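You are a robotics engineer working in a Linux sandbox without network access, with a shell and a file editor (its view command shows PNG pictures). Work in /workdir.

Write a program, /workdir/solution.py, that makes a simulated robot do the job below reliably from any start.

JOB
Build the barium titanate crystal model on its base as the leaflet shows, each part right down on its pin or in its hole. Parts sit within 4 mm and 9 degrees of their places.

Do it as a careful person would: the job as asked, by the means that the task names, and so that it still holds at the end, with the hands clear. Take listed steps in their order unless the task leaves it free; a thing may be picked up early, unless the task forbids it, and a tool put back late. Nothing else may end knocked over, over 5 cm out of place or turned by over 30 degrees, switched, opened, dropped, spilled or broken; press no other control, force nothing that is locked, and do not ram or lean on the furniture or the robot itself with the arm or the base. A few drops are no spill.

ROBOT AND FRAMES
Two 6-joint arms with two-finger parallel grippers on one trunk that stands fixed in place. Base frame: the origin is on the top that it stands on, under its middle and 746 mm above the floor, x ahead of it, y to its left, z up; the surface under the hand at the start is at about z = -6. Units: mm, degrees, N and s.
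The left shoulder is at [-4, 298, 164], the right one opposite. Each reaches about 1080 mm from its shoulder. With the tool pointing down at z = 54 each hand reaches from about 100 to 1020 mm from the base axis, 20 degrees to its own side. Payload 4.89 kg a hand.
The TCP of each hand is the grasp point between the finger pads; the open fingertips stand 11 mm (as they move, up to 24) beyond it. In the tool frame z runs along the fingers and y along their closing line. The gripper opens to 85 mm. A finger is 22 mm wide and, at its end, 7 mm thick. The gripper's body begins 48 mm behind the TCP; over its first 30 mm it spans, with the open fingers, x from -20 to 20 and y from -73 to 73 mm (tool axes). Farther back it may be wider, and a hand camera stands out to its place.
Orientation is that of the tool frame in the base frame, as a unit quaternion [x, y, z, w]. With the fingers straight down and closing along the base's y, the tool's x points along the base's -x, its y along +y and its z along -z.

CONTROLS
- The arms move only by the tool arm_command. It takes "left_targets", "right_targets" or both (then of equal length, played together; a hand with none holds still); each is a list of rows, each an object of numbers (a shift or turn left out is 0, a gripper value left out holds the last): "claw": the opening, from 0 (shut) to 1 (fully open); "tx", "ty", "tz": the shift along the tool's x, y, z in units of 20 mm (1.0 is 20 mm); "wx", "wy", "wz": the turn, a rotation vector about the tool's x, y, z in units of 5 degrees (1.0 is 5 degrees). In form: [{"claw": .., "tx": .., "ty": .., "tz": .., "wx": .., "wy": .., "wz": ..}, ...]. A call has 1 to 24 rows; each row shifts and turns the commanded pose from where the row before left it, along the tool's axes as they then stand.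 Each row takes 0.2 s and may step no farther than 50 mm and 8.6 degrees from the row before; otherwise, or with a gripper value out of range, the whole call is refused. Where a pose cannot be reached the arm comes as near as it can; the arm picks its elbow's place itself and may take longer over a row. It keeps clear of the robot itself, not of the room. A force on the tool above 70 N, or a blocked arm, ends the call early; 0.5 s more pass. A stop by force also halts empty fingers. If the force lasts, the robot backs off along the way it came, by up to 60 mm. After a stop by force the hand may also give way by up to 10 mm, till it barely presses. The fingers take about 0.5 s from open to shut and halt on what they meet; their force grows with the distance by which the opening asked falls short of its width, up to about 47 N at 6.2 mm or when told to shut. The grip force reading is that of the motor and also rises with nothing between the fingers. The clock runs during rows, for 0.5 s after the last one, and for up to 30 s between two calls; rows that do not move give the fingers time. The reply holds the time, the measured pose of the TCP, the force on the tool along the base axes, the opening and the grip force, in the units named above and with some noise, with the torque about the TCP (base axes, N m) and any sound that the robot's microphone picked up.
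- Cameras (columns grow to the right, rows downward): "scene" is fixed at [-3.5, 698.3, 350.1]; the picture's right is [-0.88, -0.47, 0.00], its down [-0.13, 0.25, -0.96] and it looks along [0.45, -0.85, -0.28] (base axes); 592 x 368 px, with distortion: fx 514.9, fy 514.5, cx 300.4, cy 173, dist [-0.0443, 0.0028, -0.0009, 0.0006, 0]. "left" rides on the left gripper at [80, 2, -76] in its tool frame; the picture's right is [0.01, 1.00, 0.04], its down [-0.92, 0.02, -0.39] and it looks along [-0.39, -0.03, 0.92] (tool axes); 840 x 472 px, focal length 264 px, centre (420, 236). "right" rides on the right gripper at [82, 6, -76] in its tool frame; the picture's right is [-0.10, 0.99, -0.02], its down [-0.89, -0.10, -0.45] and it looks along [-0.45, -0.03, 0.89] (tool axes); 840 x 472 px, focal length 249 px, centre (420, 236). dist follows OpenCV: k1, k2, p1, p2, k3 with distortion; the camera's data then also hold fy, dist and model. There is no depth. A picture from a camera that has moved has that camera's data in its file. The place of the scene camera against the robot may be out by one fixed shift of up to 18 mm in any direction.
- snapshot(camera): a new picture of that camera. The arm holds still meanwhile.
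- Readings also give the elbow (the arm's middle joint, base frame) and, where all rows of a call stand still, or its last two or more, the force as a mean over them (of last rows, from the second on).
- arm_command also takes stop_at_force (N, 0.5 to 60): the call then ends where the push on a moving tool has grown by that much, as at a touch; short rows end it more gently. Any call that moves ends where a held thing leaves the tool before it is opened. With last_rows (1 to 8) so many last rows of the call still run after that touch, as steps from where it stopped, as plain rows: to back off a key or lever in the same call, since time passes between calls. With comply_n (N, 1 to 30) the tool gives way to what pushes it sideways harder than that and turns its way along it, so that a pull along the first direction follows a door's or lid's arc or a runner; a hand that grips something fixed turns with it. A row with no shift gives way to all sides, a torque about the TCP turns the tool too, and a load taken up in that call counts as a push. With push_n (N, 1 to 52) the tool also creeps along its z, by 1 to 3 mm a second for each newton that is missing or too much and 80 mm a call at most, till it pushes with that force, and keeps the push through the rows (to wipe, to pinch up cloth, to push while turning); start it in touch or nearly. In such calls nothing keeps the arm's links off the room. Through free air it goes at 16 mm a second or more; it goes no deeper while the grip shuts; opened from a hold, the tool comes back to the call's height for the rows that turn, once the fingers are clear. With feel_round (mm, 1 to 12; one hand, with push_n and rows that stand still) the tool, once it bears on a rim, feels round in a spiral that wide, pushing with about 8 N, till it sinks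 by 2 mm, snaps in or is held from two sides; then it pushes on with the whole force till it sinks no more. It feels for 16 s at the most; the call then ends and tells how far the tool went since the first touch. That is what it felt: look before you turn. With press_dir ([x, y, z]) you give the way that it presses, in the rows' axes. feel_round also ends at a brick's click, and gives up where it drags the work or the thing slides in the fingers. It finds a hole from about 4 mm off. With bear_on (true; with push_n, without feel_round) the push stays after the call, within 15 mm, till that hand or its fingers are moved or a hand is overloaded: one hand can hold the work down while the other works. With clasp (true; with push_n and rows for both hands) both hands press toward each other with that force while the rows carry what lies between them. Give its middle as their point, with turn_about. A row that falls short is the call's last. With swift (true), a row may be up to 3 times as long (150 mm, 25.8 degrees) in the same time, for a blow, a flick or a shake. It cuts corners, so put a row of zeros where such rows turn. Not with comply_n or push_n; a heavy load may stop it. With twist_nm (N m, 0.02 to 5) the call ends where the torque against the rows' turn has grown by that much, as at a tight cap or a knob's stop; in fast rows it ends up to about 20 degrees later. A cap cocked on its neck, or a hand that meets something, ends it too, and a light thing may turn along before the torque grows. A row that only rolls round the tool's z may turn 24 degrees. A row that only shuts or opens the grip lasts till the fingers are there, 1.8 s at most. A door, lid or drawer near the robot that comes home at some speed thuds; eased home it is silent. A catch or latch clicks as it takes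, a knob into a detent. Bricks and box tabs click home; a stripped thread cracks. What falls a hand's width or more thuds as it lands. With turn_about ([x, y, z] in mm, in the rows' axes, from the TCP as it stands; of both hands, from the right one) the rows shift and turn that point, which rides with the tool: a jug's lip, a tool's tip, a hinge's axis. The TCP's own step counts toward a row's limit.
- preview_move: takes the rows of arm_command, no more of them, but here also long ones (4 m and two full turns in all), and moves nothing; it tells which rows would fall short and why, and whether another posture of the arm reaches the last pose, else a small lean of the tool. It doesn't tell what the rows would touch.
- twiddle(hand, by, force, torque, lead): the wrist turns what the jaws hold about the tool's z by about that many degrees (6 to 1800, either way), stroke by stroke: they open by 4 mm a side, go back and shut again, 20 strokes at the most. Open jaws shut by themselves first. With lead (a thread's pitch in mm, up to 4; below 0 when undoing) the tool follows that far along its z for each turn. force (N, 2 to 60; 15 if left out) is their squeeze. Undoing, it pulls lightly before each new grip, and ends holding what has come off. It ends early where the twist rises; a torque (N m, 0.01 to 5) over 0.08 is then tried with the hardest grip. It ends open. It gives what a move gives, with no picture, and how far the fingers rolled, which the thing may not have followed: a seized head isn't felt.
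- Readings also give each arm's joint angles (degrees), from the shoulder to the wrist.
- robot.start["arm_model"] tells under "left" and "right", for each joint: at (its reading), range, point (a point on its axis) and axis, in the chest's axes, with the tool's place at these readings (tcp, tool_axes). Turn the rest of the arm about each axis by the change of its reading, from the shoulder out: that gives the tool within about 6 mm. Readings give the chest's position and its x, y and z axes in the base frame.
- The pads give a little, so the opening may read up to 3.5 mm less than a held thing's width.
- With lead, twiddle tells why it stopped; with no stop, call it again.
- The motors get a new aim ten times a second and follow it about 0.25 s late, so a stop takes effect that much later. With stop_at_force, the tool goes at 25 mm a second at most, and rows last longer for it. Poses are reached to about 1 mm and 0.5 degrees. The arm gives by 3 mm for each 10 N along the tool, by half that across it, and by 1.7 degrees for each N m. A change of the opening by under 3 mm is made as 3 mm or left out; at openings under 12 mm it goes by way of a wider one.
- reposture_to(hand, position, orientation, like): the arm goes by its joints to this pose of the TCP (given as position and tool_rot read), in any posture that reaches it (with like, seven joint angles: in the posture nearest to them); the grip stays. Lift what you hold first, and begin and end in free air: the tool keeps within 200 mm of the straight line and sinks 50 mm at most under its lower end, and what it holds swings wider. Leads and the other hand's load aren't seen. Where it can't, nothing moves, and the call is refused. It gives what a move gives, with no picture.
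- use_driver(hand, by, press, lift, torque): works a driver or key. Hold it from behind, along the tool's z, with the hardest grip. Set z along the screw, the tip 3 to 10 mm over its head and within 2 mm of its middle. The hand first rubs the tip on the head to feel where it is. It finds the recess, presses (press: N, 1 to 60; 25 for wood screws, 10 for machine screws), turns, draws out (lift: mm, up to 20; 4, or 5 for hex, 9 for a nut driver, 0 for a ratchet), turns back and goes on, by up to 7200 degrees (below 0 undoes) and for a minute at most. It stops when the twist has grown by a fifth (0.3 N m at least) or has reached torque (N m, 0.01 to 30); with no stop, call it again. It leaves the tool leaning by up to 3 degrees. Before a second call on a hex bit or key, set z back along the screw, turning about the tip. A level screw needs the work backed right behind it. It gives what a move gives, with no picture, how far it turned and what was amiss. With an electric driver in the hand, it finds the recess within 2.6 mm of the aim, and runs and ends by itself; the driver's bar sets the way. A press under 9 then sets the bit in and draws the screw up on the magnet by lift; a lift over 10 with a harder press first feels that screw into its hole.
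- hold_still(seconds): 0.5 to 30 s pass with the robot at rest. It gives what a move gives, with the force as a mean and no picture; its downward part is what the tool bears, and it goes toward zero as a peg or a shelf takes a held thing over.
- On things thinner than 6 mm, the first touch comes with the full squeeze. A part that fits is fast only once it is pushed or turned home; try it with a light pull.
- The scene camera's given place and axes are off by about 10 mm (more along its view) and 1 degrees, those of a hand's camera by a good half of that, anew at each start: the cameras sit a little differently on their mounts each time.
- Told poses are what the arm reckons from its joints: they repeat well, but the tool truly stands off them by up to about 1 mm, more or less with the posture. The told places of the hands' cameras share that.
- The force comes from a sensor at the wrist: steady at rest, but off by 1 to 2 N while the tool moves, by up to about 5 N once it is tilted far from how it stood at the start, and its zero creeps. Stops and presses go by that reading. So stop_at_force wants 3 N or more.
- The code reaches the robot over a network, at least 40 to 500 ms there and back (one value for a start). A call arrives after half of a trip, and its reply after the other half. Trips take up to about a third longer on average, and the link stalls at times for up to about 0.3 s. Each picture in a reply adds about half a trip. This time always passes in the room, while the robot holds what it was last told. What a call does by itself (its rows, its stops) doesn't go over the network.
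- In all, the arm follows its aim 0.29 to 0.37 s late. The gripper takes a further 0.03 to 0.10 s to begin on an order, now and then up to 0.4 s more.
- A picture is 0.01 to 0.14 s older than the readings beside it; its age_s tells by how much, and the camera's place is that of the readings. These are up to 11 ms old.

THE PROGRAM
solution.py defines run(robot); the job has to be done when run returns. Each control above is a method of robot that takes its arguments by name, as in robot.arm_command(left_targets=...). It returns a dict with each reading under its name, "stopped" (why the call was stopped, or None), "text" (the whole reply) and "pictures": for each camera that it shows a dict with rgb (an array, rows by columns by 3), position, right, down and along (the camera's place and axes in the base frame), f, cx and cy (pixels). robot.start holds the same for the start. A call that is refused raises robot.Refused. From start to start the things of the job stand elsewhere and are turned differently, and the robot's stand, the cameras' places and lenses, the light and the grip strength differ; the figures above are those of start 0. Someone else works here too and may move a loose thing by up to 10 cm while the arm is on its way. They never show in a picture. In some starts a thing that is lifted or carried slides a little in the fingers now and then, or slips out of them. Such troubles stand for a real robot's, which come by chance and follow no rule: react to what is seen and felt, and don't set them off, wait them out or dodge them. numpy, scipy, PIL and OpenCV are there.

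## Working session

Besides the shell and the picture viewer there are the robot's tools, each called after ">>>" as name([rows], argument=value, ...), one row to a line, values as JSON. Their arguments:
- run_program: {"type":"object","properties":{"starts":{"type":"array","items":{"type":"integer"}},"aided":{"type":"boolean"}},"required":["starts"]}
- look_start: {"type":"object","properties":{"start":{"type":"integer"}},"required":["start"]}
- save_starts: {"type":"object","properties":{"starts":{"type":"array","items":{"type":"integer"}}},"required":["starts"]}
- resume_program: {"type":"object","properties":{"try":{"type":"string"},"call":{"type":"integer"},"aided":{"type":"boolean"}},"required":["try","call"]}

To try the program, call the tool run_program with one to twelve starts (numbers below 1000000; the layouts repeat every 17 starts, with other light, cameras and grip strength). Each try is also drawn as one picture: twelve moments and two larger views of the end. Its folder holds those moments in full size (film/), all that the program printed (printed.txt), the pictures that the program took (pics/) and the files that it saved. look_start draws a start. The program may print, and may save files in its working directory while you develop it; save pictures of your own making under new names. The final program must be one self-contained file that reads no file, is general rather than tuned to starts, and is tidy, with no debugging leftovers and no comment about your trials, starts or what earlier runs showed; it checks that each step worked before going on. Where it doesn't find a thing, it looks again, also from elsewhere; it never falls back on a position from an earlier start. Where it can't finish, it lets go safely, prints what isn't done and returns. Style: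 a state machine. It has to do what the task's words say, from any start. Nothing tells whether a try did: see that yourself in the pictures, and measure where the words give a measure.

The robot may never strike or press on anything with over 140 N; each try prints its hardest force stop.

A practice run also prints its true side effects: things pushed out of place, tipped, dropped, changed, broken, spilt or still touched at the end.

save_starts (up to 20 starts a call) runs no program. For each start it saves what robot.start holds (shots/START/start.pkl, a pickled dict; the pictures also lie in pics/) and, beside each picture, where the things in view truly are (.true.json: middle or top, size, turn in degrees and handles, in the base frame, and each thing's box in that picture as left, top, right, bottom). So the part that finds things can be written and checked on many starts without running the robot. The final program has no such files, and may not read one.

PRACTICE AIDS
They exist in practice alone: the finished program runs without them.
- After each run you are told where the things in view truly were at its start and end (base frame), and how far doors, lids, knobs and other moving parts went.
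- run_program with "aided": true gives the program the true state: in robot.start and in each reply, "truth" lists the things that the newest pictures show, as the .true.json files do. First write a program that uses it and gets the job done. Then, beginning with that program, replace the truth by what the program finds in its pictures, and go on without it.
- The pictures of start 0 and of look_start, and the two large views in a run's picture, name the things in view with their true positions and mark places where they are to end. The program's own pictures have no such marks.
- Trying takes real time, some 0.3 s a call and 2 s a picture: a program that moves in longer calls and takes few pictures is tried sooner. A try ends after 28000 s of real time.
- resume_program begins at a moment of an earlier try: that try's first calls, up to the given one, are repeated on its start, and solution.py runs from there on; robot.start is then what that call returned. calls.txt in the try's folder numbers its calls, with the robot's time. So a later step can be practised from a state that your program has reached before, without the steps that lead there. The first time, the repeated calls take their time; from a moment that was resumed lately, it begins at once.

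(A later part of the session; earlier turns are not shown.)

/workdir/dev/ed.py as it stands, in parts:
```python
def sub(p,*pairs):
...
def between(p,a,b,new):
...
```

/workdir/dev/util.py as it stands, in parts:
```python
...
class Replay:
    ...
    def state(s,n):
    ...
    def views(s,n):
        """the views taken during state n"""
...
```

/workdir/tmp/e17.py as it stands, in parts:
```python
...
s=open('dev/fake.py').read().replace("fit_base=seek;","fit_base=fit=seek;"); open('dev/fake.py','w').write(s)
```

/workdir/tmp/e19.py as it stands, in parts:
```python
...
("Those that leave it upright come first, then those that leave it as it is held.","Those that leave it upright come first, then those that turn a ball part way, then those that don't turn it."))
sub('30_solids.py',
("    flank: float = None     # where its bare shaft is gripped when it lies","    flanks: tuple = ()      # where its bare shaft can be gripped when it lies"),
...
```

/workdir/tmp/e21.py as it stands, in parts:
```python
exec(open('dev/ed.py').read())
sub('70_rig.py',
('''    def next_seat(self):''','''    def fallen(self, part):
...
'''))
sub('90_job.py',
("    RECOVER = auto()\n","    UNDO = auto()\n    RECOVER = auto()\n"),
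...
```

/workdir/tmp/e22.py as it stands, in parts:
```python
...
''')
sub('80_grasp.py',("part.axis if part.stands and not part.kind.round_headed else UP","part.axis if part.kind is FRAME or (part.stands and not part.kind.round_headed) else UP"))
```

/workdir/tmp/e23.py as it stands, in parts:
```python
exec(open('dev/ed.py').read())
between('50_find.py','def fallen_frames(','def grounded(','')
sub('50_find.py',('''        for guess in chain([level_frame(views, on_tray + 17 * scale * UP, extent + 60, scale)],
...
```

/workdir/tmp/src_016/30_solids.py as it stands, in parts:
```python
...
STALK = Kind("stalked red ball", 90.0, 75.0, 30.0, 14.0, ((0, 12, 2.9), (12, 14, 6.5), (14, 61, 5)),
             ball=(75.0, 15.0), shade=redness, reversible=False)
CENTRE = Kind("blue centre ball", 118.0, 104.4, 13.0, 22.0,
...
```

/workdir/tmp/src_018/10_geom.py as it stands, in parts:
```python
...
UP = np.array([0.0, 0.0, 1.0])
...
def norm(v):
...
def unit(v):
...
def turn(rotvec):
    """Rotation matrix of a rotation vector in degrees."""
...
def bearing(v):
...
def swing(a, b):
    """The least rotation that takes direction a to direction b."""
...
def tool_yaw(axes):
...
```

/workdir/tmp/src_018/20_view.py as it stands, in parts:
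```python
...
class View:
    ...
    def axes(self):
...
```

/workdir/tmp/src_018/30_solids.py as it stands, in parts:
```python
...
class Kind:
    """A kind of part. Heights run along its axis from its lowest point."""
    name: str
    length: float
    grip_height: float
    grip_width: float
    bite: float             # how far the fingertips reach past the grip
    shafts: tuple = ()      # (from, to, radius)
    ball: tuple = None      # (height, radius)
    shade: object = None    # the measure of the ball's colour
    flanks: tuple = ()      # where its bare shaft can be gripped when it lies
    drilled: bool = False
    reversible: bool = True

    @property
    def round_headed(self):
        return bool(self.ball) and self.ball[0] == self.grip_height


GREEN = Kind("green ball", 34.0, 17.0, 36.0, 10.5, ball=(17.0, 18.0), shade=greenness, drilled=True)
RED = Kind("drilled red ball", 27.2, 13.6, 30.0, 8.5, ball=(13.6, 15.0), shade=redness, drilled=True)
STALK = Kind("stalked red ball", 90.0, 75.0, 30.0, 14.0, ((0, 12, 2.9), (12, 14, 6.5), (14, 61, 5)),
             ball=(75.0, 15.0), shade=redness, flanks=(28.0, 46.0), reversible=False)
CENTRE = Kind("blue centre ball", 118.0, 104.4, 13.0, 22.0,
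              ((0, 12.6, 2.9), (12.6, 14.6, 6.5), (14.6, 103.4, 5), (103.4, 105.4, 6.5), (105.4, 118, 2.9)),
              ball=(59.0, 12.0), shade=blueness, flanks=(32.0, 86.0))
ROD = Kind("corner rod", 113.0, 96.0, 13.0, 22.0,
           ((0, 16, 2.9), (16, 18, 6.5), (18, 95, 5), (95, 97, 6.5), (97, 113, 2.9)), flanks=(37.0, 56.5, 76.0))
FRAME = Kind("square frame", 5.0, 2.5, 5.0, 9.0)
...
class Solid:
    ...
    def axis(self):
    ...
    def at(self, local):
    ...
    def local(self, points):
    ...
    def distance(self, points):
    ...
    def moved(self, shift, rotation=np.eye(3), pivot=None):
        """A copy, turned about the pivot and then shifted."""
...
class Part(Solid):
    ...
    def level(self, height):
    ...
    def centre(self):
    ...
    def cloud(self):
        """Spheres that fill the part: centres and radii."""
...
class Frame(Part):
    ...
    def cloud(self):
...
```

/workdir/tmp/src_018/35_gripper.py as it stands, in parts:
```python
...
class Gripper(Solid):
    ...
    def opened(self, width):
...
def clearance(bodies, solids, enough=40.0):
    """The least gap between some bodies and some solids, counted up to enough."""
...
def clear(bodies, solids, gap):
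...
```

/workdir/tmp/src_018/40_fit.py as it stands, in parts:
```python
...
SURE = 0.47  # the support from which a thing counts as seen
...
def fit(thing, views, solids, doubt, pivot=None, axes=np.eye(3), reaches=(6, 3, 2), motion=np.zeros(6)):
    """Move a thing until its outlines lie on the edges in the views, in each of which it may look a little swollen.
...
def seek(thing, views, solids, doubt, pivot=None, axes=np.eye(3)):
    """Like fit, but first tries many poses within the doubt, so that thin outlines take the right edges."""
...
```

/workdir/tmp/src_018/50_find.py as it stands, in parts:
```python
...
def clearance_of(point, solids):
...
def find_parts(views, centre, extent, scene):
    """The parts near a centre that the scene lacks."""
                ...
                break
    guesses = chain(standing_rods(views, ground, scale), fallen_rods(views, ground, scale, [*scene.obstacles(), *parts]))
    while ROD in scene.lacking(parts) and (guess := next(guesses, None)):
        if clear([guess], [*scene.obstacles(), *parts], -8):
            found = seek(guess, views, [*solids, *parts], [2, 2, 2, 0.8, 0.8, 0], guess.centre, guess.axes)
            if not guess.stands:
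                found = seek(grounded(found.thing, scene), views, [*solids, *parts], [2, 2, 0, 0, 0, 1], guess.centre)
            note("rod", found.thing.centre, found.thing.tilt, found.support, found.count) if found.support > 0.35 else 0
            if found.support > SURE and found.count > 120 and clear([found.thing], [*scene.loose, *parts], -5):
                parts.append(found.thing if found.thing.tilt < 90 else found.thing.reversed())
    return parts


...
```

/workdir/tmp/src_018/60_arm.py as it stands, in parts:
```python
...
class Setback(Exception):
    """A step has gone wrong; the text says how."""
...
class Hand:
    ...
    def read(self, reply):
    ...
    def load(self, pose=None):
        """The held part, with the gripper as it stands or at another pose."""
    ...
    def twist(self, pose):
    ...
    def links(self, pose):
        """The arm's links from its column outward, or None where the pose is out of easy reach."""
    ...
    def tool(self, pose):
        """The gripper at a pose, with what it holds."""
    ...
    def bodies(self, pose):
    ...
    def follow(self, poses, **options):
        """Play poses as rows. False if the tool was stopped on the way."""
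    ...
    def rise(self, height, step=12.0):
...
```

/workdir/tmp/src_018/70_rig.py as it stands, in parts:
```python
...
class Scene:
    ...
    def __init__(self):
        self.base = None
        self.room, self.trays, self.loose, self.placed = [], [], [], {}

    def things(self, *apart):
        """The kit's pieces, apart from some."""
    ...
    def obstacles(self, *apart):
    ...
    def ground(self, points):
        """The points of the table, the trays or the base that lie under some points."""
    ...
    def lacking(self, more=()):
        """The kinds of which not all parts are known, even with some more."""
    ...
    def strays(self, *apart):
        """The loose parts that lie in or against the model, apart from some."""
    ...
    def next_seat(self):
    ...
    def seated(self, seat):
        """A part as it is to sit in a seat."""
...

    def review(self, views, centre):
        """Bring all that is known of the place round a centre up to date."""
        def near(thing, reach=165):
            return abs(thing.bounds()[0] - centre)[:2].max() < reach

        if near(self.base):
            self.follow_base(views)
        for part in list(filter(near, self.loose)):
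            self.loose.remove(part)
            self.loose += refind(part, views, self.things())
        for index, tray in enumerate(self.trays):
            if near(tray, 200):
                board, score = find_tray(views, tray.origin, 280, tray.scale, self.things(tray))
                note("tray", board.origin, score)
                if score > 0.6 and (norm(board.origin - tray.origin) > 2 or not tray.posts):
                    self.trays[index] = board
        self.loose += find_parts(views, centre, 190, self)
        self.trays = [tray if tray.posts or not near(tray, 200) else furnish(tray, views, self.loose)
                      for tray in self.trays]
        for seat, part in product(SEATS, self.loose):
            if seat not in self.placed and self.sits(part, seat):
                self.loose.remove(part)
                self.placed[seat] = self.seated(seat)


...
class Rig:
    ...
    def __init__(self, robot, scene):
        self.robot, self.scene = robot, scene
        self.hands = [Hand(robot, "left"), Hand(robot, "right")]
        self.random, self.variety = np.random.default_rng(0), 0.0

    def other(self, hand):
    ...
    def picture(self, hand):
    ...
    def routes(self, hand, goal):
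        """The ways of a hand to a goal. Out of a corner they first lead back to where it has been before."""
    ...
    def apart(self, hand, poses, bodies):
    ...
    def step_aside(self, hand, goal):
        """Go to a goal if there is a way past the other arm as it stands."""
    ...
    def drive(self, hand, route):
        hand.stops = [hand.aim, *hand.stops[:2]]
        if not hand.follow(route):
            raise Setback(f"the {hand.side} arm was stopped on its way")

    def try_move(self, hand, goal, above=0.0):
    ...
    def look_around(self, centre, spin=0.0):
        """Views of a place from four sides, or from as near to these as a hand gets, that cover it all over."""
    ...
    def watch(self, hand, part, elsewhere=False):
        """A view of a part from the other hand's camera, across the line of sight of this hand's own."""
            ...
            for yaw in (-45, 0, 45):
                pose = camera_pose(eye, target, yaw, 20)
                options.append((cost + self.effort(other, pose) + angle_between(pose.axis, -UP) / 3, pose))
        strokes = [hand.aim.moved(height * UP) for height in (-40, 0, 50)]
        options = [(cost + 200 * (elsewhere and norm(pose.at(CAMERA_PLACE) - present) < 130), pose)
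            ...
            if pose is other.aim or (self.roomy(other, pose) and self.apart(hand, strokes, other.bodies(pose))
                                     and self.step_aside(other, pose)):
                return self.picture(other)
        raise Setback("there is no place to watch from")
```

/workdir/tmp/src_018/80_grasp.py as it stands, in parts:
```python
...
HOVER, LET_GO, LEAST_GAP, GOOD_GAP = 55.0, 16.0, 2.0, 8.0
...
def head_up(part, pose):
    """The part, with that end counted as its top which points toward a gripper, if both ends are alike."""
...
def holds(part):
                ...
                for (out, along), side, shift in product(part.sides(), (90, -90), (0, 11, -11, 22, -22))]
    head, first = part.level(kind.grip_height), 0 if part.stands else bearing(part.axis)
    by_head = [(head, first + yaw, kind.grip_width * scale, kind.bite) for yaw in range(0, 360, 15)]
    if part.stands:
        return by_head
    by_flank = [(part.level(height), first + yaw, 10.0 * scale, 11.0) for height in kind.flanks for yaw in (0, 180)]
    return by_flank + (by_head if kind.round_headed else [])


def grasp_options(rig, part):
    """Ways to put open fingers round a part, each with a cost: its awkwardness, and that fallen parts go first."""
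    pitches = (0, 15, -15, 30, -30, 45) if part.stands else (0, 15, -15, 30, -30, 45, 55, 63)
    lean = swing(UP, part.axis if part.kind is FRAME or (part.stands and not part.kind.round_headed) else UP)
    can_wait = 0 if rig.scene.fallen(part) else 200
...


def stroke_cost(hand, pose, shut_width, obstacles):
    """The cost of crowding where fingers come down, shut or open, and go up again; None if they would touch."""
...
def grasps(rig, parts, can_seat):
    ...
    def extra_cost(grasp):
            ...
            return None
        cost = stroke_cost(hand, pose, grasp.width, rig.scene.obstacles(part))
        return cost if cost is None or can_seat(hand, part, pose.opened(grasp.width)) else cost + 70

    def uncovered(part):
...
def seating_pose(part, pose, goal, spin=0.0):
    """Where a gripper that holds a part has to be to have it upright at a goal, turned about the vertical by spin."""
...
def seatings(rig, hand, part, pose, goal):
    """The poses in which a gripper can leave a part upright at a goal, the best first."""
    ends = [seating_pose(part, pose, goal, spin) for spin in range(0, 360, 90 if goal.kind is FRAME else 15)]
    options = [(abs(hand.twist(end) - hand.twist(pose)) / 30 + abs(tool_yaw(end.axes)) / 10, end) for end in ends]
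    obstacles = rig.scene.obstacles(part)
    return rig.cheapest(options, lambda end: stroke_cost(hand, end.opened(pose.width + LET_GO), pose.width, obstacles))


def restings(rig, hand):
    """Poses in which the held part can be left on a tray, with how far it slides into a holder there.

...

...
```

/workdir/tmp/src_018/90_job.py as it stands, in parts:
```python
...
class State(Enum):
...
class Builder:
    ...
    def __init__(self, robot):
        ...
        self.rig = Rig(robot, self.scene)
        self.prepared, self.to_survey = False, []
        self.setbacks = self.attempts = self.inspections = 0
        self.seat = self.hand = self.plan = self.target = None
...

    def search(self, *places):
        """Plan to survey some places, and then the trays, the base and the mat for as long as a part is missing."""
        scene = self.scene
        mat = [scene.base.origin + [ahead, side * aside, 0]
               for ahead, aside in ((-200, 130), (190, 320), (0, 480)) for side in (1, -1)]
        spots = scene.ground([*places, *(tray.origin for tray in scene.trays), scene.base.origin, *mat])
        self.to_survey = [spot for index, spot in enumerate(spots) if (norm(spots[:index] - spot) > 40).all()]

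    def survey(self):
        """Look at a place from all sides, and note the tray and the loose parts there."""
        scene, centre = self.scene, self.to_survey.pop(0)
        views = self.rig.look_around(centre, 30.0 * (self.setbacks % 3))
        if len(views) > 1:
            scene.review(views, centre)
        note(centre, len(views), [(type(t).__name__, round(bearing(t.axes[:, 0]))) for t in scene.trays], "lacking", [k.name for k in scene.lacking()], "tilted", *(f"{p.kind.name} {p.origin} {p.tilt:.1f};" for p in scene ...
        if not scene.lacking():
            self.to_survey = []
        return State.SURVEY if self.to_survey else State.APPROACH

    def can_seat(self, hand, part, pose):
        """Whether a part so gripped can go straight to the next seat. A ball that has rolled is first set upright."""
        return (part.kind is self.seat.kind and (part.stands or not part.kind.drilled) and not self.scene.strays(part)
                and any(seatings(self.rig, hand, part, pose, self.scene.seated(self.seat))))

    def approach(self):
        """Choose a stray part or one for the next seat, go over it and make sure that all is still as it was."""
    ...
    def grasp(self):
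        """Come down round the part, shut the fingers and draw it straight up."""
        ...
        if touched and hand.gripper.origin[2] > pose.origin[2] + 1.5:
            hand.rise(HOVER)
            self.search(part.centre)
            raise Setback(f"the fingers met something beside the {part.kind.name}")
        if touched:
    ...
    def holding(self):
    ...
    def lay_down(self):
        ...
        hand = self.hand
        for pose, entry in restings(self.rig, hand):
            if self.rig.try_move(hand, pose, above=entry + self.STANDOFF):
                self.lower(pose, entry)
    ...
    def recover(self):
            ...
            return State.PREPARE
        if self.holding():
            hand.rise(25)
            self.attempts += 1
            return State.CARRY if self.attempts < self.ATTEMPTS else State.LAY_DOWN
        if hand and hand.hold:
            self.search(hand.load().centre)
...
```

```bash
cd /workdir; cat > dev/t26.py <<'EOF'
exec(open('dev/util.py').read())
R=Replay('runs/'+sys.argv[1])
for n,(c,name,_) in enumerate(R.states):
    if name=='LAY_DOWN':
        b=R.state(n); b2=R.state(n+1); b3=R.state(n+2)
        p=b.hand.load()
        if not p.kind.drilled: continue
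        q=b2.scene.loose[-1]; r=min(b3.scene.loose,key=lambda x:norm(x.centre-q.centre))
        print(n,c,p.kind.name,'grasp axis',b.hand.aim.axis,'in hand',p.axis@b.hand.aim.axes,'| rel tool',b2.hand.aim.axis,'tilt %.0f'%q.tilt,q.axis,'| found %.0f'%r.tilt,r.axis,r.centre-q.centre)
EOF
python dev/t26.py 018_start103; python dev/t26.py 018_start100; python dev/t26.py 018_start102; for s in 139 141 142 146 147 151; do python dev/t26.py 017_start$s; done 2>&1 | cut -c1-230 | head -40
```

```text
22 134 green ball grasp axis [ 0.06  0.25 -0.97] in hand [ 0.12 -0.88 -0.47] | rel tool [ 0.06  0.26 -0.97] tilt 65 [ 0.8  -0.42  0.42] | found 64 [ 0.78 -0.45  0.44] [  2.63   1.64 -14.17]
26 165 green ball grasp axis [-0.61  0.35 -0.71] in hand [-0.32  0.   -0.95] | rel tool [ 0.31 -0.08 -0.95] tilt 0 [ 0. -0.  1.] | found 1 [-0.01  0.02  1.  ] [-0.38  0.29 -0.45]
47 264 green ball grasp axis [ 0.02 -0.26 -0.97] in hand [ 0.81  0.5  -0.31] | rel tool [-0.27  0.26 -0.93] tilt 51 [-0.71  0.33  0.63] | found 85 [-0.63 -0.77  0.09] [ 1.05 -1.62 -0.77]
51 289 green ball grasp axis [-0.2  -0.46 -0.87] in hand [-0.88 -0.26 -0.4 ] | rel tool [ 0.19 -0.07 -0.98] tilt 57 [0.78 0.3  0.54] | found 90 [0.94 0.34 0.  ] [ 9.83  5.11 -0.82]
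55 314 green ball grasp axis [-0.49  0.09 -0.87] in hand [-0.75  0.5  -0.43] | rel tool [-0.49  0.09 -0.87] tilt 90 [ 0.94  0.34 -0.  ] | found 85 [-0.9  -0.43  0.09] [ 0.05  0.64 -1.04]
59 339 green ball grasp axis [ 0.26 -0.02 -0.97] in hand [ 0.81 -0.5  -0.31] | rel tool [ 0.26 -0.02 -0.97] tilt 85 [-0.9  -0.43  0.08] | found 90 [-0.91 -0.42  0.  ] [-0.26 -0.06  0.03]
63 364 green ball grasp axis [-0.5   0.05 -0.87] in hand [-0.75  0.5  -0.43] | rel tool [-0.5   0.05 -0.87] tilt 90 [0.91 0.42 0.  ] | found 90 [ 0.94  0.34 -0.  ] [-0.5  -0.18 -0.2 ]
67 389 green ball grasp axis [-0.47 -0.17 -0.87] in hand [-0.87  0.   -0.5 ] | rel tool [ 0.5  -0.23 -0.84] tilt 27 [ 0.41 -0.19  0.89] | found 85 [ 0.91 -0.4   0.09] [16.21 -6.11 -2.45]
71 414 green ball grasp axis [ 0.46 -0.2  -0.87] in hand [ 0.91 -0.   -0.42] | rel tool [ 0.7  -0.57 -0.42] tilt 0 [-0.  0.  1.] | found 2 [-0.01  0.03  1.  ] [-0.24  1.04  1.33]
235 1239 green ball grasp axis [-0.  0. -1.] in hand [-0.64 -0.64 -0.43] | rel tool [-0.  0. -1.] tilt 65 [ 0.63 -0.65  0.42] | found 66 [ 0.65 -0.64  0.41] [ 0.25  0.48 -0.79]
239 1264 green ball grasp axis [-0.71  0.41 -0.57] in hand [-0.17 -0.23 -0.96] | rel tool [-0.22 -0.12 -0.97] tilt 20 [ 0.29 -0.16  0.94] | found 3 [-0.01  0.05  1.  ] [-7.41  3.92 -1.52]
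141 621 green ball grasp axis [-0.26  0.02 -0.97] in hand [-0.5  -0.63 -0.59] | rel tool [-0.26  0.02 -0.97] tilt 64 [ 0.59 -0.67  0.44] | found 63 [ 0.59 -0.67  0.45] [-1.01  0.47 -0.08]
145 646 green ball grasp axis [-0.47  0.53 -0.71] in hand [-0.31  0.   -0.95] | rel tool [ 0.26 -0.17 -0.95] tilt 0 [-0. -0.  1.] | found 1 [-0.01 -0.01  1.  ] [-0.65  1.03  0.5 ]
155 699 green ball grasp axis [-0.  0. -1.] in hand [-0.23  0.87 -0.44] | rel tool [-0.  0. -1.] tilt 64 [0.17 0.88 0.44] | found 62 [0.16 0.87 0.47] [1.16 0.39 0.04]
159 725 green ball grasp axis [-0.15 -0.8  -0.57] in hand [-0.13 -0.   -0.99] | rel tool [ 0.08  0.1  -0.99] tilt 0 [ 0. -0.  1.] | found 2 [-0.01  0.02  1.  ] [-0.64  0.2  -0.63]
169 775 green ball grasp axis [-0.72 -0.52 -0.46] in hand [-0.51  0.26 -0.82] | rel tool [-0.72 -0.52 -0.46] tilt 95 [ 0.63  0.77 -0.09] | found 90 [ 0.64  0.77 -0.  ] [ 0.27 -0.52  0.18]
173 800 green ball grasp axis [-0.57 -0.68 -0.45] in hand [-0.45  0.   -0.89] | rel tool [ 0.43  0.16 -0.89] tilt 0 [-0. -0.  1.] | found 1 [-0.   -0.01  1.  ] [ 0.51 -0.35 -0.78]
134 564 green ball grasp axis [-0.66 -0.24 -0.71] in hand [-0.55  0.5  -0.67] | rel tool [-0.67 -0.24 -0.71] tilt 85 [0.64 0.76 0.09] | found 63 [-0.24 -0.86  0.45] [-0.93  0.61 -0.66]
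138 590 green ball grasp axis [ 0.  0. -1.] in hand [ 0.23 -0.86 -0.45] | rel tool [ 0.  0. -1.] tilt 63 [-0.24 -0.86  0.45] | found 65 [-0.25 -0.87  0.42] [ 0.04 -0.38 -0.13]
142 615 green ball grasp axis [-0.  0. -1.] in hand [ 0.24 -0.88 -0.42] | rel tool [-0.  0. -1.] tilt 65 [-0.25 -0.87  0.42] | found 63 [-0.27 -0.85  0.45] [-0.27 -0.42  0.38]
146 640 green ball grasp axis [ 0.  0. -1.] in hand [ 0.86 -0.23 -0.46] | rel tool [ 0.  0. -1.] tilt 63 [-0.26 -0.85  0.45] | found 64 [-0.26 -0.86  0.44] [ 0.16 -0.43 -0.17]
150 665 green ball grasp axis [ 0.07  0.25 -0.97] in hand [ 0.76  0.   -0.65] | rel tool [-0.67 -0.35 -0.65] tilt 0 [-0.  0.  1.] | found 2 [-0.01  0.03  1.  ] [ 0.4  -0.28  0.58]
126 543 green ball grasp axis [-0.21  0.45 -0.87] in hand [-0.12  0.   -0.99] | rel tool [ 0.12 -0.01 -0.99] tilt 0 [0. 0. 1.] | found 2 [-0.01  0.04  1.  ] [-0.66  0.36 -0.28]
136 593 green ball grasp axis [-0.08  0.82 -0.57] in hand [-0.64  0.   -0.77] | rel tool [ 0.59 -0.27 -0.76] tilt 0 [-0.    0.01  1.  ] | found 3 [-0.02  0.04  1.  ] [ 1.58 -1.19 -1.2 ]
145 644 green ball grasp axis [ 0.21 -0.15 -0.97] in hand [ 0.73  0.23 -0.64] | rel tool [ 0.21 -0.15 -0.97] tilt 65 [-0.56  0.71  0.43] | found 65 [-0.59  0.69  0.43] [-0.39  0.56 -0.26]
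149 670 green ball grasp axis [ 0. -0. -1.] in hand [ 0.23  0.87 -0.43] | rel tool [ 0. -0. -1.] tilt 65 [-0.59  0.69  0.43] | found 62 [-0.59  0.66  0.46] [-0.31  0.55 -0.33]
153 695 green ball grasp axis [ 0.33 -0.38 -0.87] in hand [ 0.53  0.   -0.84] | rel tool [-0.45  0.3  -0.84] tilt 0 [0. 0. 1.] | found 1 [0.   0.02 1.  ] [-0.45 -0.49  0.93]
163 745 green ball grasp axis [ 0.24 -0.67 -0.71] in hand [-0.71 -0.   -0.71] | rel tool [ 0.24 -0.67 -0.71] tilt 90 [-0.34  0.94  0.  ] | found 85 [ 0.36 -0.93  0.09] [ 0.7  -0.82 -0.11]
167 770 green ball grasp axis [-0.15  0.21 -0.97] in hand [-0.91 -0.26 -0.33] | rel tool [-0.15  0.21 -0.97] tilt 85 [ 0.36 -0.93  0.09] | found 90 [-0.42  0.91  0.  ] [-0.66  0.58  0.06]
171 795 green ball grasp axis [ 0.24 -0.09 -0.97] in hand [ 0.68  0.71 -0.18] | rel tool [ 0.24 -0.09 -0.97] tilt 90 [-0.42  0.91  0.  ] | found 90 [-0.42  0.91  0.  ] [0.22 0.31 0.22]
175 820 green ball grasp axis [ 0.47 -0.17 -0.87] in hand [ 0.61  0.71 -0.36] | rel tool [ 0.47 -0.17 -0.87] tilt 90 [-0.42  0.91  0.  ] | found 85 [ 0.36 -0.93  0.09] [-1.05  0.58 -0.03]
179 845 green ball grasp axis [ 0.  0. -1.] in hand [-0.26 -0.96 -0.09] | rel tool [ 0.  0. -1.] tilt 85 [ 0.36 -0.93  0.09] | found 90 [ 0.42 -0.91 -0.  ] [-0.15  0.33  0.22]
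Traceback (most recent call last):
  File "/workdir/dev/t26.py", line 5, in <module>
    b=R.state(n); b2=R.state(n+1); b3=R.state(n+2)
                                      ~~~~~~~^^^^^
  File "<string>", line 67, in state
IndexError: list index out of range
```

```bash
cd /workdir
cat > dev/t27.py <<'EOF'
exec(open('dev/util.py').read())
import re
# accepted lying rods: support now vs in first-survey views
for run in sys.argv[1:]:
    R=Replay('runs/'+run); first=[n for n,s in enumerate(R.states) if s[1]=='APPROACH'][0]
    old=[v for n in range(1,first) if R.states[n][1]=='SURVEY' for v in R.views(n)]
    seen=[]
    for n,(c,name,_) in enumerate(R.states[:-1]):
        if name!='SURVEY' or n<first: continue
        a=R.state(n).scene; b=R.state(n+1).scene
        new=[p for p in b.loose if p.kind.shafts and not p.stands and all(norm(p.centre-q.centre)>3 for q in a.loose)]
        if not new: continue
        vs=R.views(n)
        for p in new:
            f=fit(p,vs,b.things(p),[1,1,1,1,1,1],p.centre,reaches=(3,2)); o=seek(p,old,[],[1,1,1,1,1,1],p.centre)
            T=[t for i in range(c,R.states[n+1][0]) for t in (R.calls[i][2].get('truth') or []) if t['name']==p.kind.name]
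            d=min([norm(np.array(t['centre'])-p.centre) for t in T],default=999)
            print(run,n,p.kind.name[:6],p.centre.round(),'tilt %.0f new %.2f/%d old %.2f/%d  truth %.0f'%(p.tilt,f.support,f.count,o.support,o.count,d),flush=True)
EOF
python dev/t27.py 018_start100 018_start101 018_start103 018_start126 018_start127 018_start110 > tmp/o1.txt 2>&1 & python dev/t27.py 017_start141 017_start142 017_start145 017_start149 017_start151 018_start106 018_start102 > tmp/o2.txt 2>&1; wait; cat tmp/o1.txt tmp/o2.txt
```

```text
018_start100 88 corner [ 457. -209.    8.] tilt 73 new 0.47/508 old 0.45/943  truth 146
018_start100 94 corner [372. 342.   2.] tilt 82 new 0.60/492 old 0.07/618  truth 1
018_start101 74 corner [ 366. -344.   11.] tilt 90 new 0.54/273 old 0.41/883  truth 137
018_start103 129 corner [404. 274.  13.] tilt 90 new 0.57/263 old 0.41/782  truth 128
018_start103 163 corner [402. 276.  13.] tilt 90 new 0.60/306 old 0.42/777  truth 315
018_start103 166 corner [404. 275.  13.] tilt 90 new 0.45/260 old 0.42/785  truth 315
018_start103 169 corner [404. 276.  13.] tilt 90 new 0.57/283 old 0.42/780  truth 315
018_start103 172 corner [404. 276.  13.] tilt 90 new 0.49/259 old 0.41/785  truth 315
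018_start103 183 corner [402. 276.  13.] tilt 90 new 0.55/284 old 0.42/786  truth 315
018_start103 186 corner [291. 267.  13.] tilt 90 new 0.63/275 old 0.43/724  truth 304
018_start103 192 corner [ 313. -259.   13.] tilt 90 new 0.52/327 old 0.17/966  truth 1
018_start103 195 corner [ 313. -260.   13.] tilt 90 new 0.53/496 old 0.17/972  truth 1
018_start126 55 stalke [296.  14.  65.] tilt 17 new 0.75/381 old 0.17/688  truth 71
018_start126 78 corner [346. 166.  -1.] tilt 90 new 0.58/495 old 0.36/836  truth 1
018_start126 89 corner [289. 391.   8.] tilt 90 new 0.56/504 old 0.14/507  truth 1
018_start126 104 corner [345. 166.  -1.] tilt 90 new 0.64/500 old 0.36/832  truth 1
018_start126 107 corner [347. 166.  -1.] tilt 90 new 0.64/509 old 0.35/833  truth 1
018_start126 111 corner [345. 166.  -1.] tilt 90 new 0.64/438 old 0.35/832  truth 2
018_start126 114 corner [346. 166.  -1.] tilt 90 new 0.65/510 old 0.35/835  truth 1
018_start126 117 corner [346. 165.  -1.] tilt 90 new 0.70/470 old 0.35/836  truth 1
018_start126 120 corner [345. 166.  -1.] tilt 90 new 0.73/499 old 0.35/836  truth 1
018_start126 123 corner [345. 166.  -1.] tilt 90 new 0.69/501 old 0.37/831  truth 2
018_start126 126 corner [346. 165.  -2.] tilt 90 new 0.60/504 old 0.36/834  truth 1
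018_start127 49 stalke [ 365. -200.   22.] tilt 79 new 0.60/399 old 0.10/726  truth 3
018_start127 55 stalke [332.  66.  14.] tilt 84 new 0.74/419 old 0.12/618  truth 232
018_start127 128 corner [ 367. -472.   24.] tilt 86 new 0.51/506 old 0.22/795  truth 1
018_start127 131 corner [ 478. -146.    1.] tilt 90 new 0.63/491 old 0.31/839  truth 1
018_start127 134 corner [ 478. -144.    1.] tilt 90 new 0.66/506 old 0.32/837  truth 2
018_start127 137 corner [ 478. -146.    1.] tilt 90 new 0.61/507 old 0.31/841  truth 2
018_start110 60 stalke [  89. -332.    2.] tilt 75 new 0.72/159 old 0.17/258  truth 4
018_start110 63 stalke [  90. -329.    6.] tilt 83 new 0.78/302 old 0.15/271  truth 1
018_start110 66 stalke [  91. -329.    6.] tilt 81 new 0.72/285 old 0.16/266  truth 1
018_start110 69 stalke [  90. -330.    3.] tilt 77 new 0.73/288 old 0.18/268  truth 2
018_start110 72 stalke [  90. -329.    6.] tilt 84 new 0.73/381 old 0.13/272  truth 1
018_start110 78 stalke [  90. -329.    4.] tilt 80 new 0.82/147 old 0.17/271  truth 1
018_start110 81 stalke [  90. -329.    5.] tilt 81 new 0.83/342 old 0.17/267  truth 1
017_start141 37 stalke [353. 105.  29.] tilt 82 new 0.61/419 old 0.21/710  truth 1
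017_start141 48 stalke [281. -32.  23.] tilt 69 new 0.75/216 old 0.05/689  truth 7
017_start141 59 stalke [259. -26.  29.] tilt 80 new 0.66/385 old 0.09/721  truth 1
017_start141 62 stalke [257. -27.  25.] tilt 73 new 0.74/259 old 0.11/700  truth 5
017_start141 62 stalke [353. 105.  29.] tilt 82 new 0.59/412 old 0.21/712  truth 1
017_start141 65 stalke [354. 105.  30.] tilt 82 new 0.71/398 old 0.20/711  truth 1
017_start141 65 stalke [256. -29.  20.] tilt 61 new 0.91/202 old 0.14/638  truth 11
017_start141 68 stalke [257. -29.  22.] tilt 68 new 0.80/195 old 0.09/678  truth 9
017_start141 68 stalke [353. 105.  29.] tilt 81 new 0.63/426 old 0.21/704  truth 2
017_start141 71 stalke [354. 105.  30.] tilt 82 new 0.69/399 old 0.18/709  truth 1
017_start141 71 stalke [260. -27.  22.] tilt 67 new 0.80/216 old 0.09/668  truth 9
017_start142 92 blue c [ 305. -447.   13.] tilt 93 new 0.60/445 old 0.15/672  truth 999
017_start145 91 corner [ 469. -252.    0.] tilt 88 new 0.61/509 old 0.13/860  truth 3
017_start149 76 corner [518.  81.  -6.] tilt 86 new 0.49/445 old 0.33/811  truth 8
017_start149 103 corner [ 416. -190.    7.] tilt 88 new 0.60/264 old 0.47/914  truth 54
017_start149 106 corner [518.  82.   3.] tilt 83 new 0.53/500 old 0.32/809  truth 3
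017_start149 109 corner [ 364. -194.    9.] tilt 89 new 0.61/504 old 0.13/956  truth 3
017_start149 116 corner [ 362. -194.   11.] tilt 87 new 0.60/312 old 0.14/939  truth 1
017_start149 128 corner [ 363. -192.   10.] tilt 89 new 0.64/391 old 0.14/934  truth 1
017_start149 158 corner [ 302. -199.    9.] tilt 89 new 0.55/241 old 0.48/902  truth 230
017_start149 163 corner [ 300. -201.    6.] tilt 88 new 0.61/236 old 0.46/906  truth 234
018_start106 55 stalke [432.  23.  14.] tilt 73 new 0.73/354 old 0.06/732  truth 1
018_start106 58 blue c [416.  95.  21.] tilt 96 new 0.51/596 old 0.14/979  truth 999
018_start106 75 stalke [369. 135.  18.] tilt 80 new 0.76/404 old 0.14/576  truth 1
018_start106 78 stalke [369. 138.  12.] tilt 68 new 0.82/245 old 0.13/566  truth 7
018_start102 66 blue c [340. -58.  27.] tilt 86 new 0.62/455 old 0.09/1145  truth 999
018_start102 69 blue c [340. -58.  26.] tilt 86 new 0.65/501 old 0.10/1145  truth 999
018_start102 72 blue c [340. -58.  26.] tilt 87 new 0.61/515 old 0.09/1142  truth 999
018_start102 75 blue c [340. -58.  26.] tilt 86 new 0.62/477 old 0.09/1140  truth 999
018_start102 78 blue c [340. -58.  26.] tilt 86 new 0.65/495 old 0.08/1140  truth 999
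018_start102 81 blue c [340. -58.  26.] tilt 87 new 0.57/493 old 0.09/1140  truth 999
018_start102 84 blue c [341. -58.  26.] tilt 94 new 0.63/441 old 0.09/1144  truth 999
018_start102 87 blue c [340. -58.  26.] tilt 85 new 0.59/531 old 0.10/1145  truth 999
```

```bash
cd /workdir; sed -n 70,90p dev/util.py; cat dev/src/35_gripper.py; sed -n 1,30p dev/src/10_geom.py; cat dev/t25.py
```

```text
        b=s.state(min(n+1,len(s.states)-1)); out=[]
        for i in range(s.states[n][0],s.states[n+1][0] if n+1<len(s.states) else len(s.calls)):
            if i in s.files:
                j=max(j for j in range(i) if s.calls[j][0]=='arm_command')
                for h in b.rig.hands: h.read(s.calls[j][2])
                (c,p),=s.reply(i)['pictures'].items(); h=b.rig.hands[c=='right']
                out.append(View(p,h.mount,[x for h in b.rig.hands for x in h.silhouette()])); out[-1].side=c
        return out
    def __getattr__(s,name):
        if name.startswith('_'): raise AttributeError(name)
        def call(**k):
            assert s.calls[s.i][0]==name,('diverged',s.i,name); s.i+=1; return s.reply(s.i-1)
        return call
def stereo_of(R,n):
    """registered last two views of state n, and the builder after it"""
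    vs=R.views(n)[-2:]; b=R.state(n+1); p=b.hand.load() if b.hand.hold else b.scene.placed[b.seat]
    vs.sort(key=lambda v:v.side==b.hand.side)
    th=fit_base(b.scene.base,vs[0],[*b.scene.things(b.scene.base),p]); vs[0].offset=b.scene.base.origin-th.thing.origin
    return vs,b,p
# ---------------------------------------------------------------- the robot's shape

MAX_WIDTH, TOOL_LENGTH = 85.0, 242.0
SHOULDER_HEIGHT, UPPER_ARM, FOREARM, WRIST_ASIDE = 164.2, 425.0, 392.0, 134.0
CAMERA_PLACE = np.array([80.0, 0.0, -76.0])


def fingertip(width):
    """How far the fingertips stand beyond the TCP; they swing on links as they close."""
    return np.sqrt(57.5 ** 2 - (width / 2 - 5.7) ** 2) - 33.0


@lru_cache(maxsize=None)
def gripper_shape(width):
    """Boxes (low and high corners) of the gripper's +y half, and spheres that cover its whole surface."""
    gap, tip = width / 2, fingertip(width)
    pieces = (((-11, gap, tip - 38), (11, gap + 7.5, tip), 3.7, 0),
              ((-8, gap + 7, tip - 40), (8, gap + 14, tip - 5), 4.5, 0),
              ((-19.5, gap + 1, tip - 56), (19.5, gap + 15, tip - 38), 7, 1),
              ((-14, gap + 10, tip - 62), (14, gap + 33, tip - 42), 8, 2),
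              ((-20, 7, -60), (20, gap / 2 + 52, min(tip - 54, -44)), 12, 4),
              ((-20, 0, -100), (20, 73, -48), 14, 5),
              ((-38, 0, -200), (38, 40, -75), 16, 4),
              ((-58, 0, -180), (-28, 19, -83), 10, 3),
              ((38, 0, -118), (108, 26, -60), 14, 6))
    points, radii = [], []
    for low, high, spacing, radius in pieces:
        ticks = [np.linspace(a, b, int(np.ceil((b - a) / spacing)) + 1) for a, b in zip(low, high)]
        grid = np.stack(np.meshgrid(*ticks), -1).reshape(-1, 3)
        grid = grid[((grid == high) | ((grid == low) & (grid != 0))).any(1)]
        points += [grid, grid * [1, -1, 1]]
        radii.append(np.full(2 * len(grid), float(radius)))
    boxes = np.array([piece[:2] for piece in pieces], float)
    boxes[boxes[:, 0, 1] == 0, 0, 1] = -10
    return boxes, np.concatenate(points), np.concatenate(radii)


class Gripper(Solid):
    """A gripper with its camera; its origin is the TCP."""
    middle, radius = np.array([20.0, 0.0, -80.0]), 145.0

    def __init__(self, origin, axes, width):
        super().__init__(origin, axes)
        self.width = float(np.clip(width, 0, MAX_WIDTH))
        self.boxes, self.points, self.radii = gripper_shape(round(2 * self.width) / 2)

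    @property
    def wrist(self):
        return self.origin - TOOL_LENGTH * self.axis

    def opened(self, width):
        return Gripper(self.origin, self.axes, width)

    def own_distance(self, local):
        folded = np.stack([local[..., 0], abs(local[..., 1]), local[..., 2]], -1)
        return np.minimum.reduce([box_distance(folded - (low + high) / 2, (high - low) / 2) for low, high in self.boxes])

    def cloud(self):
        return self.at(self.points), self.radii


class Link:
    """A link of an arm, as a capsule."""

    def __init__(self, start, end, radius):
        self.start, self.end, self.radius = start, end, radius

    def bounds(self):
        return (self.start + self.end) / 2, norm(self.end - self.start) / 2 + self.radius

    def distance(self, points):
        span = self.end - self.start
        share = np.clip((points - self.start) @ span / (span @ span), 0, 1)
        return norm(points - self.start - share[..., None] * span) - self.radius

    def cloud(self):
        points = np.linspace(self.start, self.end, int(norm(self.end - self.start) / 20) + 2)
        return points, np.full(len(points), self.radius + 6.0)


def clearance(bodies, solids, enough=40.0):
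    """The least gap between some bodies and some solids, counted up to enough."""
    clouds = [body.cloud() for body in bodies]
    points, radii = (np.concatenate(values) for values in zip(*clouds))
    least = enough
    for solid in solids:
        centre, radius = solid.bounds()
        near = norm(points - centre) < radius + radii + max(least, 0)
        if near.any():
            least = min(least, (solid.distance(points[near]) - radii[near]).min())
    return least


def clear(bodies, solids, gap):
    return clearance(bodies, solids, gap + 1) > gap


import heapq
from collections import Counter, namedtuple
from copy import copy
from dataclasses import dataclass, replace
from enum import Enum, auto
from functools import lru_cache
from itertools import chain, islice, product

import cv2
import numpy as np
from scipy.ndimage import gaussian_filter1d
from scipy.optimize import least_squares
from scipy.spatial.transform import Rotation

UP = np.array([0.0, 0.0, 1.0])


# ---------------------------------------------------------------- geometry

def norm(v):
    return np.linalg.norm(v, axis=-1)


def unit(v):
    v = np.asarray(v, float)
    return v / np.maximum(norm(v)[..., None], 1e-9)


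def turn(rotvec):
    """Rotation matrix of a rotation vector in degrees."""
import sys; A=sys.argv[1:]; sys.argv=['x']
exec(open('dev/fake.py').read())
N=int(A[1]); done=[]
old=Builder.approach
def app(s):
    sc=s.scene
    if len(sc.placed)==N and not done:
        done.append(1); kind=SEATS[N].kind; p=[p for p in sc.loose if p.kind is kind][0]; sc.loose.remove(p)
        if kind.drilled: q=p.moved(sc.base.at([28,-28,0])-p.origin)
        else: q=p.moved(sc.base.at([28,-10,6.5])-p.centre,sc.base.axes@turn([90,0,0]),p.centre)
        sc.loose.append(q)
    return old(s)
Builder.approach=app
dry(int(A[0]))
```

```bash
cd /workdir; cat > dev/t28.py <<'EOF'
exec(open('dev/util.py').read())
note=lambda *a:0
R=Replay('runs/018_start106'); b=R.state(62); rig=b.rig; hand=b.hand; other=rig.other(hand); part=hand.load()
print(hand.side,hand.aim.origin,hand.aim.axis,tool_yaw(hand.aim.axes),'other',other.aim.origin,other.aim.axis, 'base',b.scene.base.origin)
st=Counter()
def sa(h,pose):
    rs=list(rig.routes(h,pose)); st['routes%d'%min(len(rs),1)]+=1
    ok=[r for r in rs if rig.apart(h,r[2:],hand.bodies(hand.aim))]; st['apart%d'%min(len(ok),1)]+=1
    return False
rig.step_aside=sa
ro=rig.roomy
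def roomy(h,p):
    r=ro(h,p); st['roomy%d'%r]+=1; return r
rig.roomy=roomy
try: rig.watch(hand,part)
except Setback as e: print(e)
print(st)
R=Replay('runs/018_start102'); b=R.state(67); rig=b.rig; sc=b.scene; b.seat=sc.next_seat()
print([ (p.kind.name,sc.base.local(p.origin),sc.base.local(p.level(118))) for p in sc.strays()])
sc.placed={}
p=sc.strays()[0]
print('uncovered',clear([p.moved(h*UP) for h in range(20,150,5)],sc.things(p),-4))
st=Counter()
for c,g in grasp_options(rig,p):
    if g.hand.links(g.pose) is None: st['links']+=1; continue
    if not clear(g.hand.bodies(g.pose),[p],LEAST_GAP): st['self']+=1; continue
    cl=clearance([g.pose,g.pose.opened(g.width)],sc.obstacles(p)); st['%d cl%.0f'%(p.local(g.pose.at(10*UP))[2]>59,cl)]+=1
print(st)
EOF
python dev/t28.py
```

```text
left [ 298.17 -126.14  132.2 ] [ 0.78  0.31 -0.55] 21.62289234958996 other [ 389.28 -143.57  459.79] [-0.  0. -1.] base [ 367.33 -128.43   19.34]
there is no place to watch from
Counter({'roomy0': 220, 'roomy1': 104})
[('blue centre ball', array([-46.94, -13.59,   8.52]), array([38.86, 67.04, 16.23]))]
uncovered True
Counter({'1 cl-6': 82, '0 cl-1': 69, '0 cl1': 54, '1 cl-4': 40, '1 cl-5': 34, 'self': 24, '1 cl-3': 16, '0 cl-0': 15, '0 cl-2': 12, 'links': 12, '0 cl-3': 12, '1 cl-7': 8, '0 cl2': 6})
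```

```bash
cd /workdir; cat > tmp/e24.py <<'EOF'
exec(open('dev/ed.py').read())
sub('30_solids.py',
("    flanks: tuple = ()      # where its bare shaft can be gripped when it lies\n",""),
("shade=redness, flanks=(28.0, 46.0), reversible=False","shade=redness, reversible=False"),
(", flanks=(32.0, 86.0))",")"),
(", flanks=(37.0, 56.5, 76.0))",")"),
('''        return bool(self.ball) and self.ball[0] == self.grip_height
''','''        return bool(self.ball) and self.ball[0] == self.grip_height

    @property
    def bare_heights(self):
        """Where the fingers find room on its bare shaft."""
        heights = [height for low, high, _ in self.shafts for height in np.arange(low + 11, high - 10, 8)]
        return [height for height in heights if not self.ball or abs(height - self.ball[0]) > self.ball[1] + 10]
'''))
between('80_grasp.py','    head, first = part.level','def grasp_options','''    if part.stands:
        return [(part.level(kind.grip_height), yaw, kind.grip_width * scale, kind.bite) for yaw in range(0, 360, 15)]
    by_shaft = [(part.level(height), bearing(part.axis) + yaw, 10.0 * scale, 11.0)
                for height in kind.bare_heights for yaw in (0, 180)]
    by_ball = [(part.level(kind.ball[0]), bearing(part.axis) + yaw, 2 * kind.ball[1] * scale, min(kind.bite, 14.0))
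               for yaw in range(0, 360, 15) if kind.ball]
    return by_shaft + by_ball


''')
sub('80_grasp.py',
("(0, 15, -15, 30, -30, 45, 55, 63)","(0, 15, -15, 30, -30, 45, -40, 55, 63)"),
('''        cost = stroke_cost(hand, pose, grasp.width, rig.scene.obstacles(part))
        return cost if cost is None or can_seat(hand, part, pose.opened(grasp.width)) else cost + 70
''','''        cost, shut = stroke_cost(hand, pose, grasp.width, rig.scene.obstacles(part)), pose.opened(grasp.width)
        if cost is None or can_seat(hand, part, shut):
            return cost
        return cost + (60 if any(restings(rig, hand, part, shut)) else 170)
'''))
between('80_grasp.py','def restings(',None,'''def free_spots(scene, part):
    """Places on the trays for a part, the roomiest and nearest first."""
    spots, rooms = [], []
    for tray in scene.trays:
        local = np.array(list(product(range(-84, 85, 14), range(-105, 106, 14), [0])))
        fittings = ([norm(local - [x, y, 0]) - radius for x, y, radius, _ in tray.posts]
                    + [abs(local[:, 1] - y) for y in tray.battens] + [np.full(len(local), 40)])
        around = np.min([thing.distance(tray.at(local + 15 * UP)) for thing in scene.things(tray, part)], 0)
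        spots += list(tray.at(local))
        rooms += list(around.clip(0, 90) + 2 * np.min(fittings, 0) - norm(tray.at(local) - part.centre) / 10)
    return [spots[index] for index in np.argsort(rooms)[:-60:-4]]


def restings(rig, hand, part, pose):
    """The poses in which a gripper can leave a part upright on a tray, with how far it slides into a holder there."""
    scene, slanted = rig.scene, head_up(part, pose)
    if part.kind.shafts:
        entry = part.kind.shafts[0][1]
        places = [tray.at([x, y, max(height - entry, 0)]) for tray in scene.trays
                  for x, y, radius, height in tray.posts if radius > 5]
        places.sort(key=lambda place: norm(place - part.centre) / 10 - min(clearance_of(place, scene.loose), 90))
    else:
        entry, places = 0.0, free_spots(scene, part)
    for left_over, place in product((0, 15) if part.kind.drilled else (0,), places):  # a ball rocks the last degrees
        held = slanted.moved(0, turn(left_over * unit(np.cross(pose.axis, slanted.axis))), part.centre)
        goal = held.moved(place - held.origin, swing(held.axis, UP))
        if (lowest_point([seating_pose(held, pose, goal).opened(pose.width + LET_GO)]) > place[2]
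                and clear([goal], [other for other in scene.loose if other is not part], 10)
                and clear([goal.moved(20 * UP)], scene.things(part), 1)):
            yield from ((end, entry) for end in islice(seatings(rig, hand, held, pose, goal), 3))


def layings(rig, hand):
    """Poses in which the held part can be left on a tray at its present slant, turned by chance for a new grasp."""
    centre, lowest = hand.load().centre, lowest_point(hand.tool(hand.aim))
    for spot, lift, spin in product(free_spots(rig.scene, hand.load()), (1, 16), (rig.random.uniform(-70, 70), 0)):
        pose = hand.aim.moved(spot - np.r_[centre[:2], lowest - lift], turn(spin * UP), centre)
        if clear(hand.tool(pose), rig.scene.things(), 0):
            yield pose, 0.0


''')
sub('80_grasp.py',
('''    options = [(abs(hand.twist(end) - hand.twist(pose)) / 30 + abs(tool_yaw(end.axes)) / 10, end) for end in ends]
''','''    options = [(abs(hand.twist(end) - hand.twist(pose)) / 30 + abs(tool_yaw(end.axes)) / 10
                + 25 * max(hand.sign * end.axis[1], 0), end) for end in ends]
'''))
sub('35_gripper.py',('def clear(bodies','''def lowest_point(bodies):
    return min((points[:, 2] - radii).min() for points, radii in (body.cloud() for body in bodies))


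def clear(bodies'''))
sub('50_find.py',
('''            if found.support > SURE and found.count > 120 and clear([found.thing], [*scene.loose, *parts], -5):
''','''            if (found.support > SURE and found.count > 120 and clear([found.thing], [*scene.loose, *parts], -5)
                    and (guess.stands or scene.is_new(found))):
'''))
sub('70_rig.py',
('''        self.room, self.trays, self.loose, self.placed = [], [], [], {}
''','''        self.room, self.trays, self.loose, self.placed = [], [], [], {}
        self.first_views = []
'''),
('''    def review(self, views, centre):''','''    def is_new(self, found):
        """Whether a fitted thing is more than some edges that were there from the beginning."""
        thing = found.thing
        return not self.first_views or 1.5 * seek(thing, self.first_views, [], [1] * 6, thing.centre).support < found.support

    def landed(self, views):
        """A list of the missing part, if it has fallen into or onto the next seat."""
        seat = self.next_seat()
        if seat is None or seat.kind not in self.lacking():
            return []
        found = max((seek(self.seated(seat).moved(height * UP), views, self.things(), [1, 1, 2, 3, 3, 0.5])
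                     for height in np.arange(0, seat.entry + 2, 4)), key=lambda each: each.support)
        note("landed", found.thing.origin - self.seated(seat).origin, found.thing.tilt, found.support, found.count)
        return [found.thing] if found.support > SURE and found.count > 50 else []

    def review(self, views, centre):'''),
('''        self.loose += find_parts(views, centre, 190, self)
''','''        self.loose += self.landed(views) if near(self.base) else []
        self.loose += find_parts(views, centre, 190, self)
'''),
('''        self.random, self.variety = np.random.default_rng(0), 0.0
''','''        self.random, self.variety, self.halts = np.random.default_rng(0), 0.0, []
'''),
('''        if not hand.follow(route):
''','''        if not hand.follow(route):
            self.halts.append(hand.aim.origin)
'''),
('''                                     and self.step_aside(other, pose)):
                return self.picture(other)
        raise Setback("there is no place to watch from")
''','''                                     and self.step_aside(other, pose)):
                break
        return self.picture(other)
'''))
sub('90_job.py',
("        self.prepared, self.to_survey = False, []\n","        self.prepared, self.to_survey, self.to_search, self.early_views = False, [], [], []\n"),
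('''        for pose, entry in restings(self.rig, hand):
''','''        for pose, entry in chain(restings(self.rig, hand, hand.load(), hand.gripper), layings(self.rig, hand)):
'''),
('''        if self.holding():
            hand.rise(25)
            self.attempts += 1
            return State.CARRY if self.attempts < self.ATTEMPTS else State.LAY_DOWN
''','''        while self.rig.halts:
            self.search(self.rig.halts.pop())
        if self.holding():
            hand.rise(25)
            self.attempts += 1
            return State.LAY_DOWN if self.to_survey or self.attempts >= self.ATTEMPTS else State.CARRY
'''),
('''            hand.rise(HOVER)
        return State.SURVEY if self.to_survey else State.APPROACH
''','''            hand.rise(HOVER)
        return State.SURVEY
'''))
between('90_job.py','    def search(self','    def can_seat','''    def search(self, *places):
        """Plan to survey some places, and then the trays, the base and the mat for as long as a part is missing."""
        base, trays = self.scene.base.origin, [tray.origin for tray in self.scene.trays]
        mat = [base + [ahead, side * aside, 0] for ahead, aside in ((-200, 130), (190, 320), (0, 480)) for side in (1, -1)]
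        self.to_survey += places
        self.to_search = [*trays, base, *mat]

    def survey(self):
        """Look at the next planned place from all sides, and note the tray and the loose parts there."""
        scene = self.scene
        if not scene.lacking():
            self.to_search = []
        if not self.to_survey + self.to_search:
            scene.first_views = scene.first_views or self.early_views
            return State.APPROACH
        centre = scene.ground((self.to_survey + self.to_search)[0])
        self.to_survey, self.to_search = ([place for place in places if norm((place - centre)[:2]) > 40]
                                          for places in (self.to_survey, self.to_search))
        views = self.rig.look_around(centre, 30.0 * (self.setbacks % 3))
        if len(views) > 1:
            scene.review(views, centre)
        note(centre, len(views), [(type(t).__name__, round(bearing(t.axes[:, 0]))) for t in scene.trays], "lacking", [k.name for k in scene.lacking()], "tilted", *(f"{p.kind.name} {p.origin} {p.tilt:.1f};" for p in scene.loose if p.tilt > 4))
        return State.SURVEY

''')
EOF
echo
```

```text
(no output)
```

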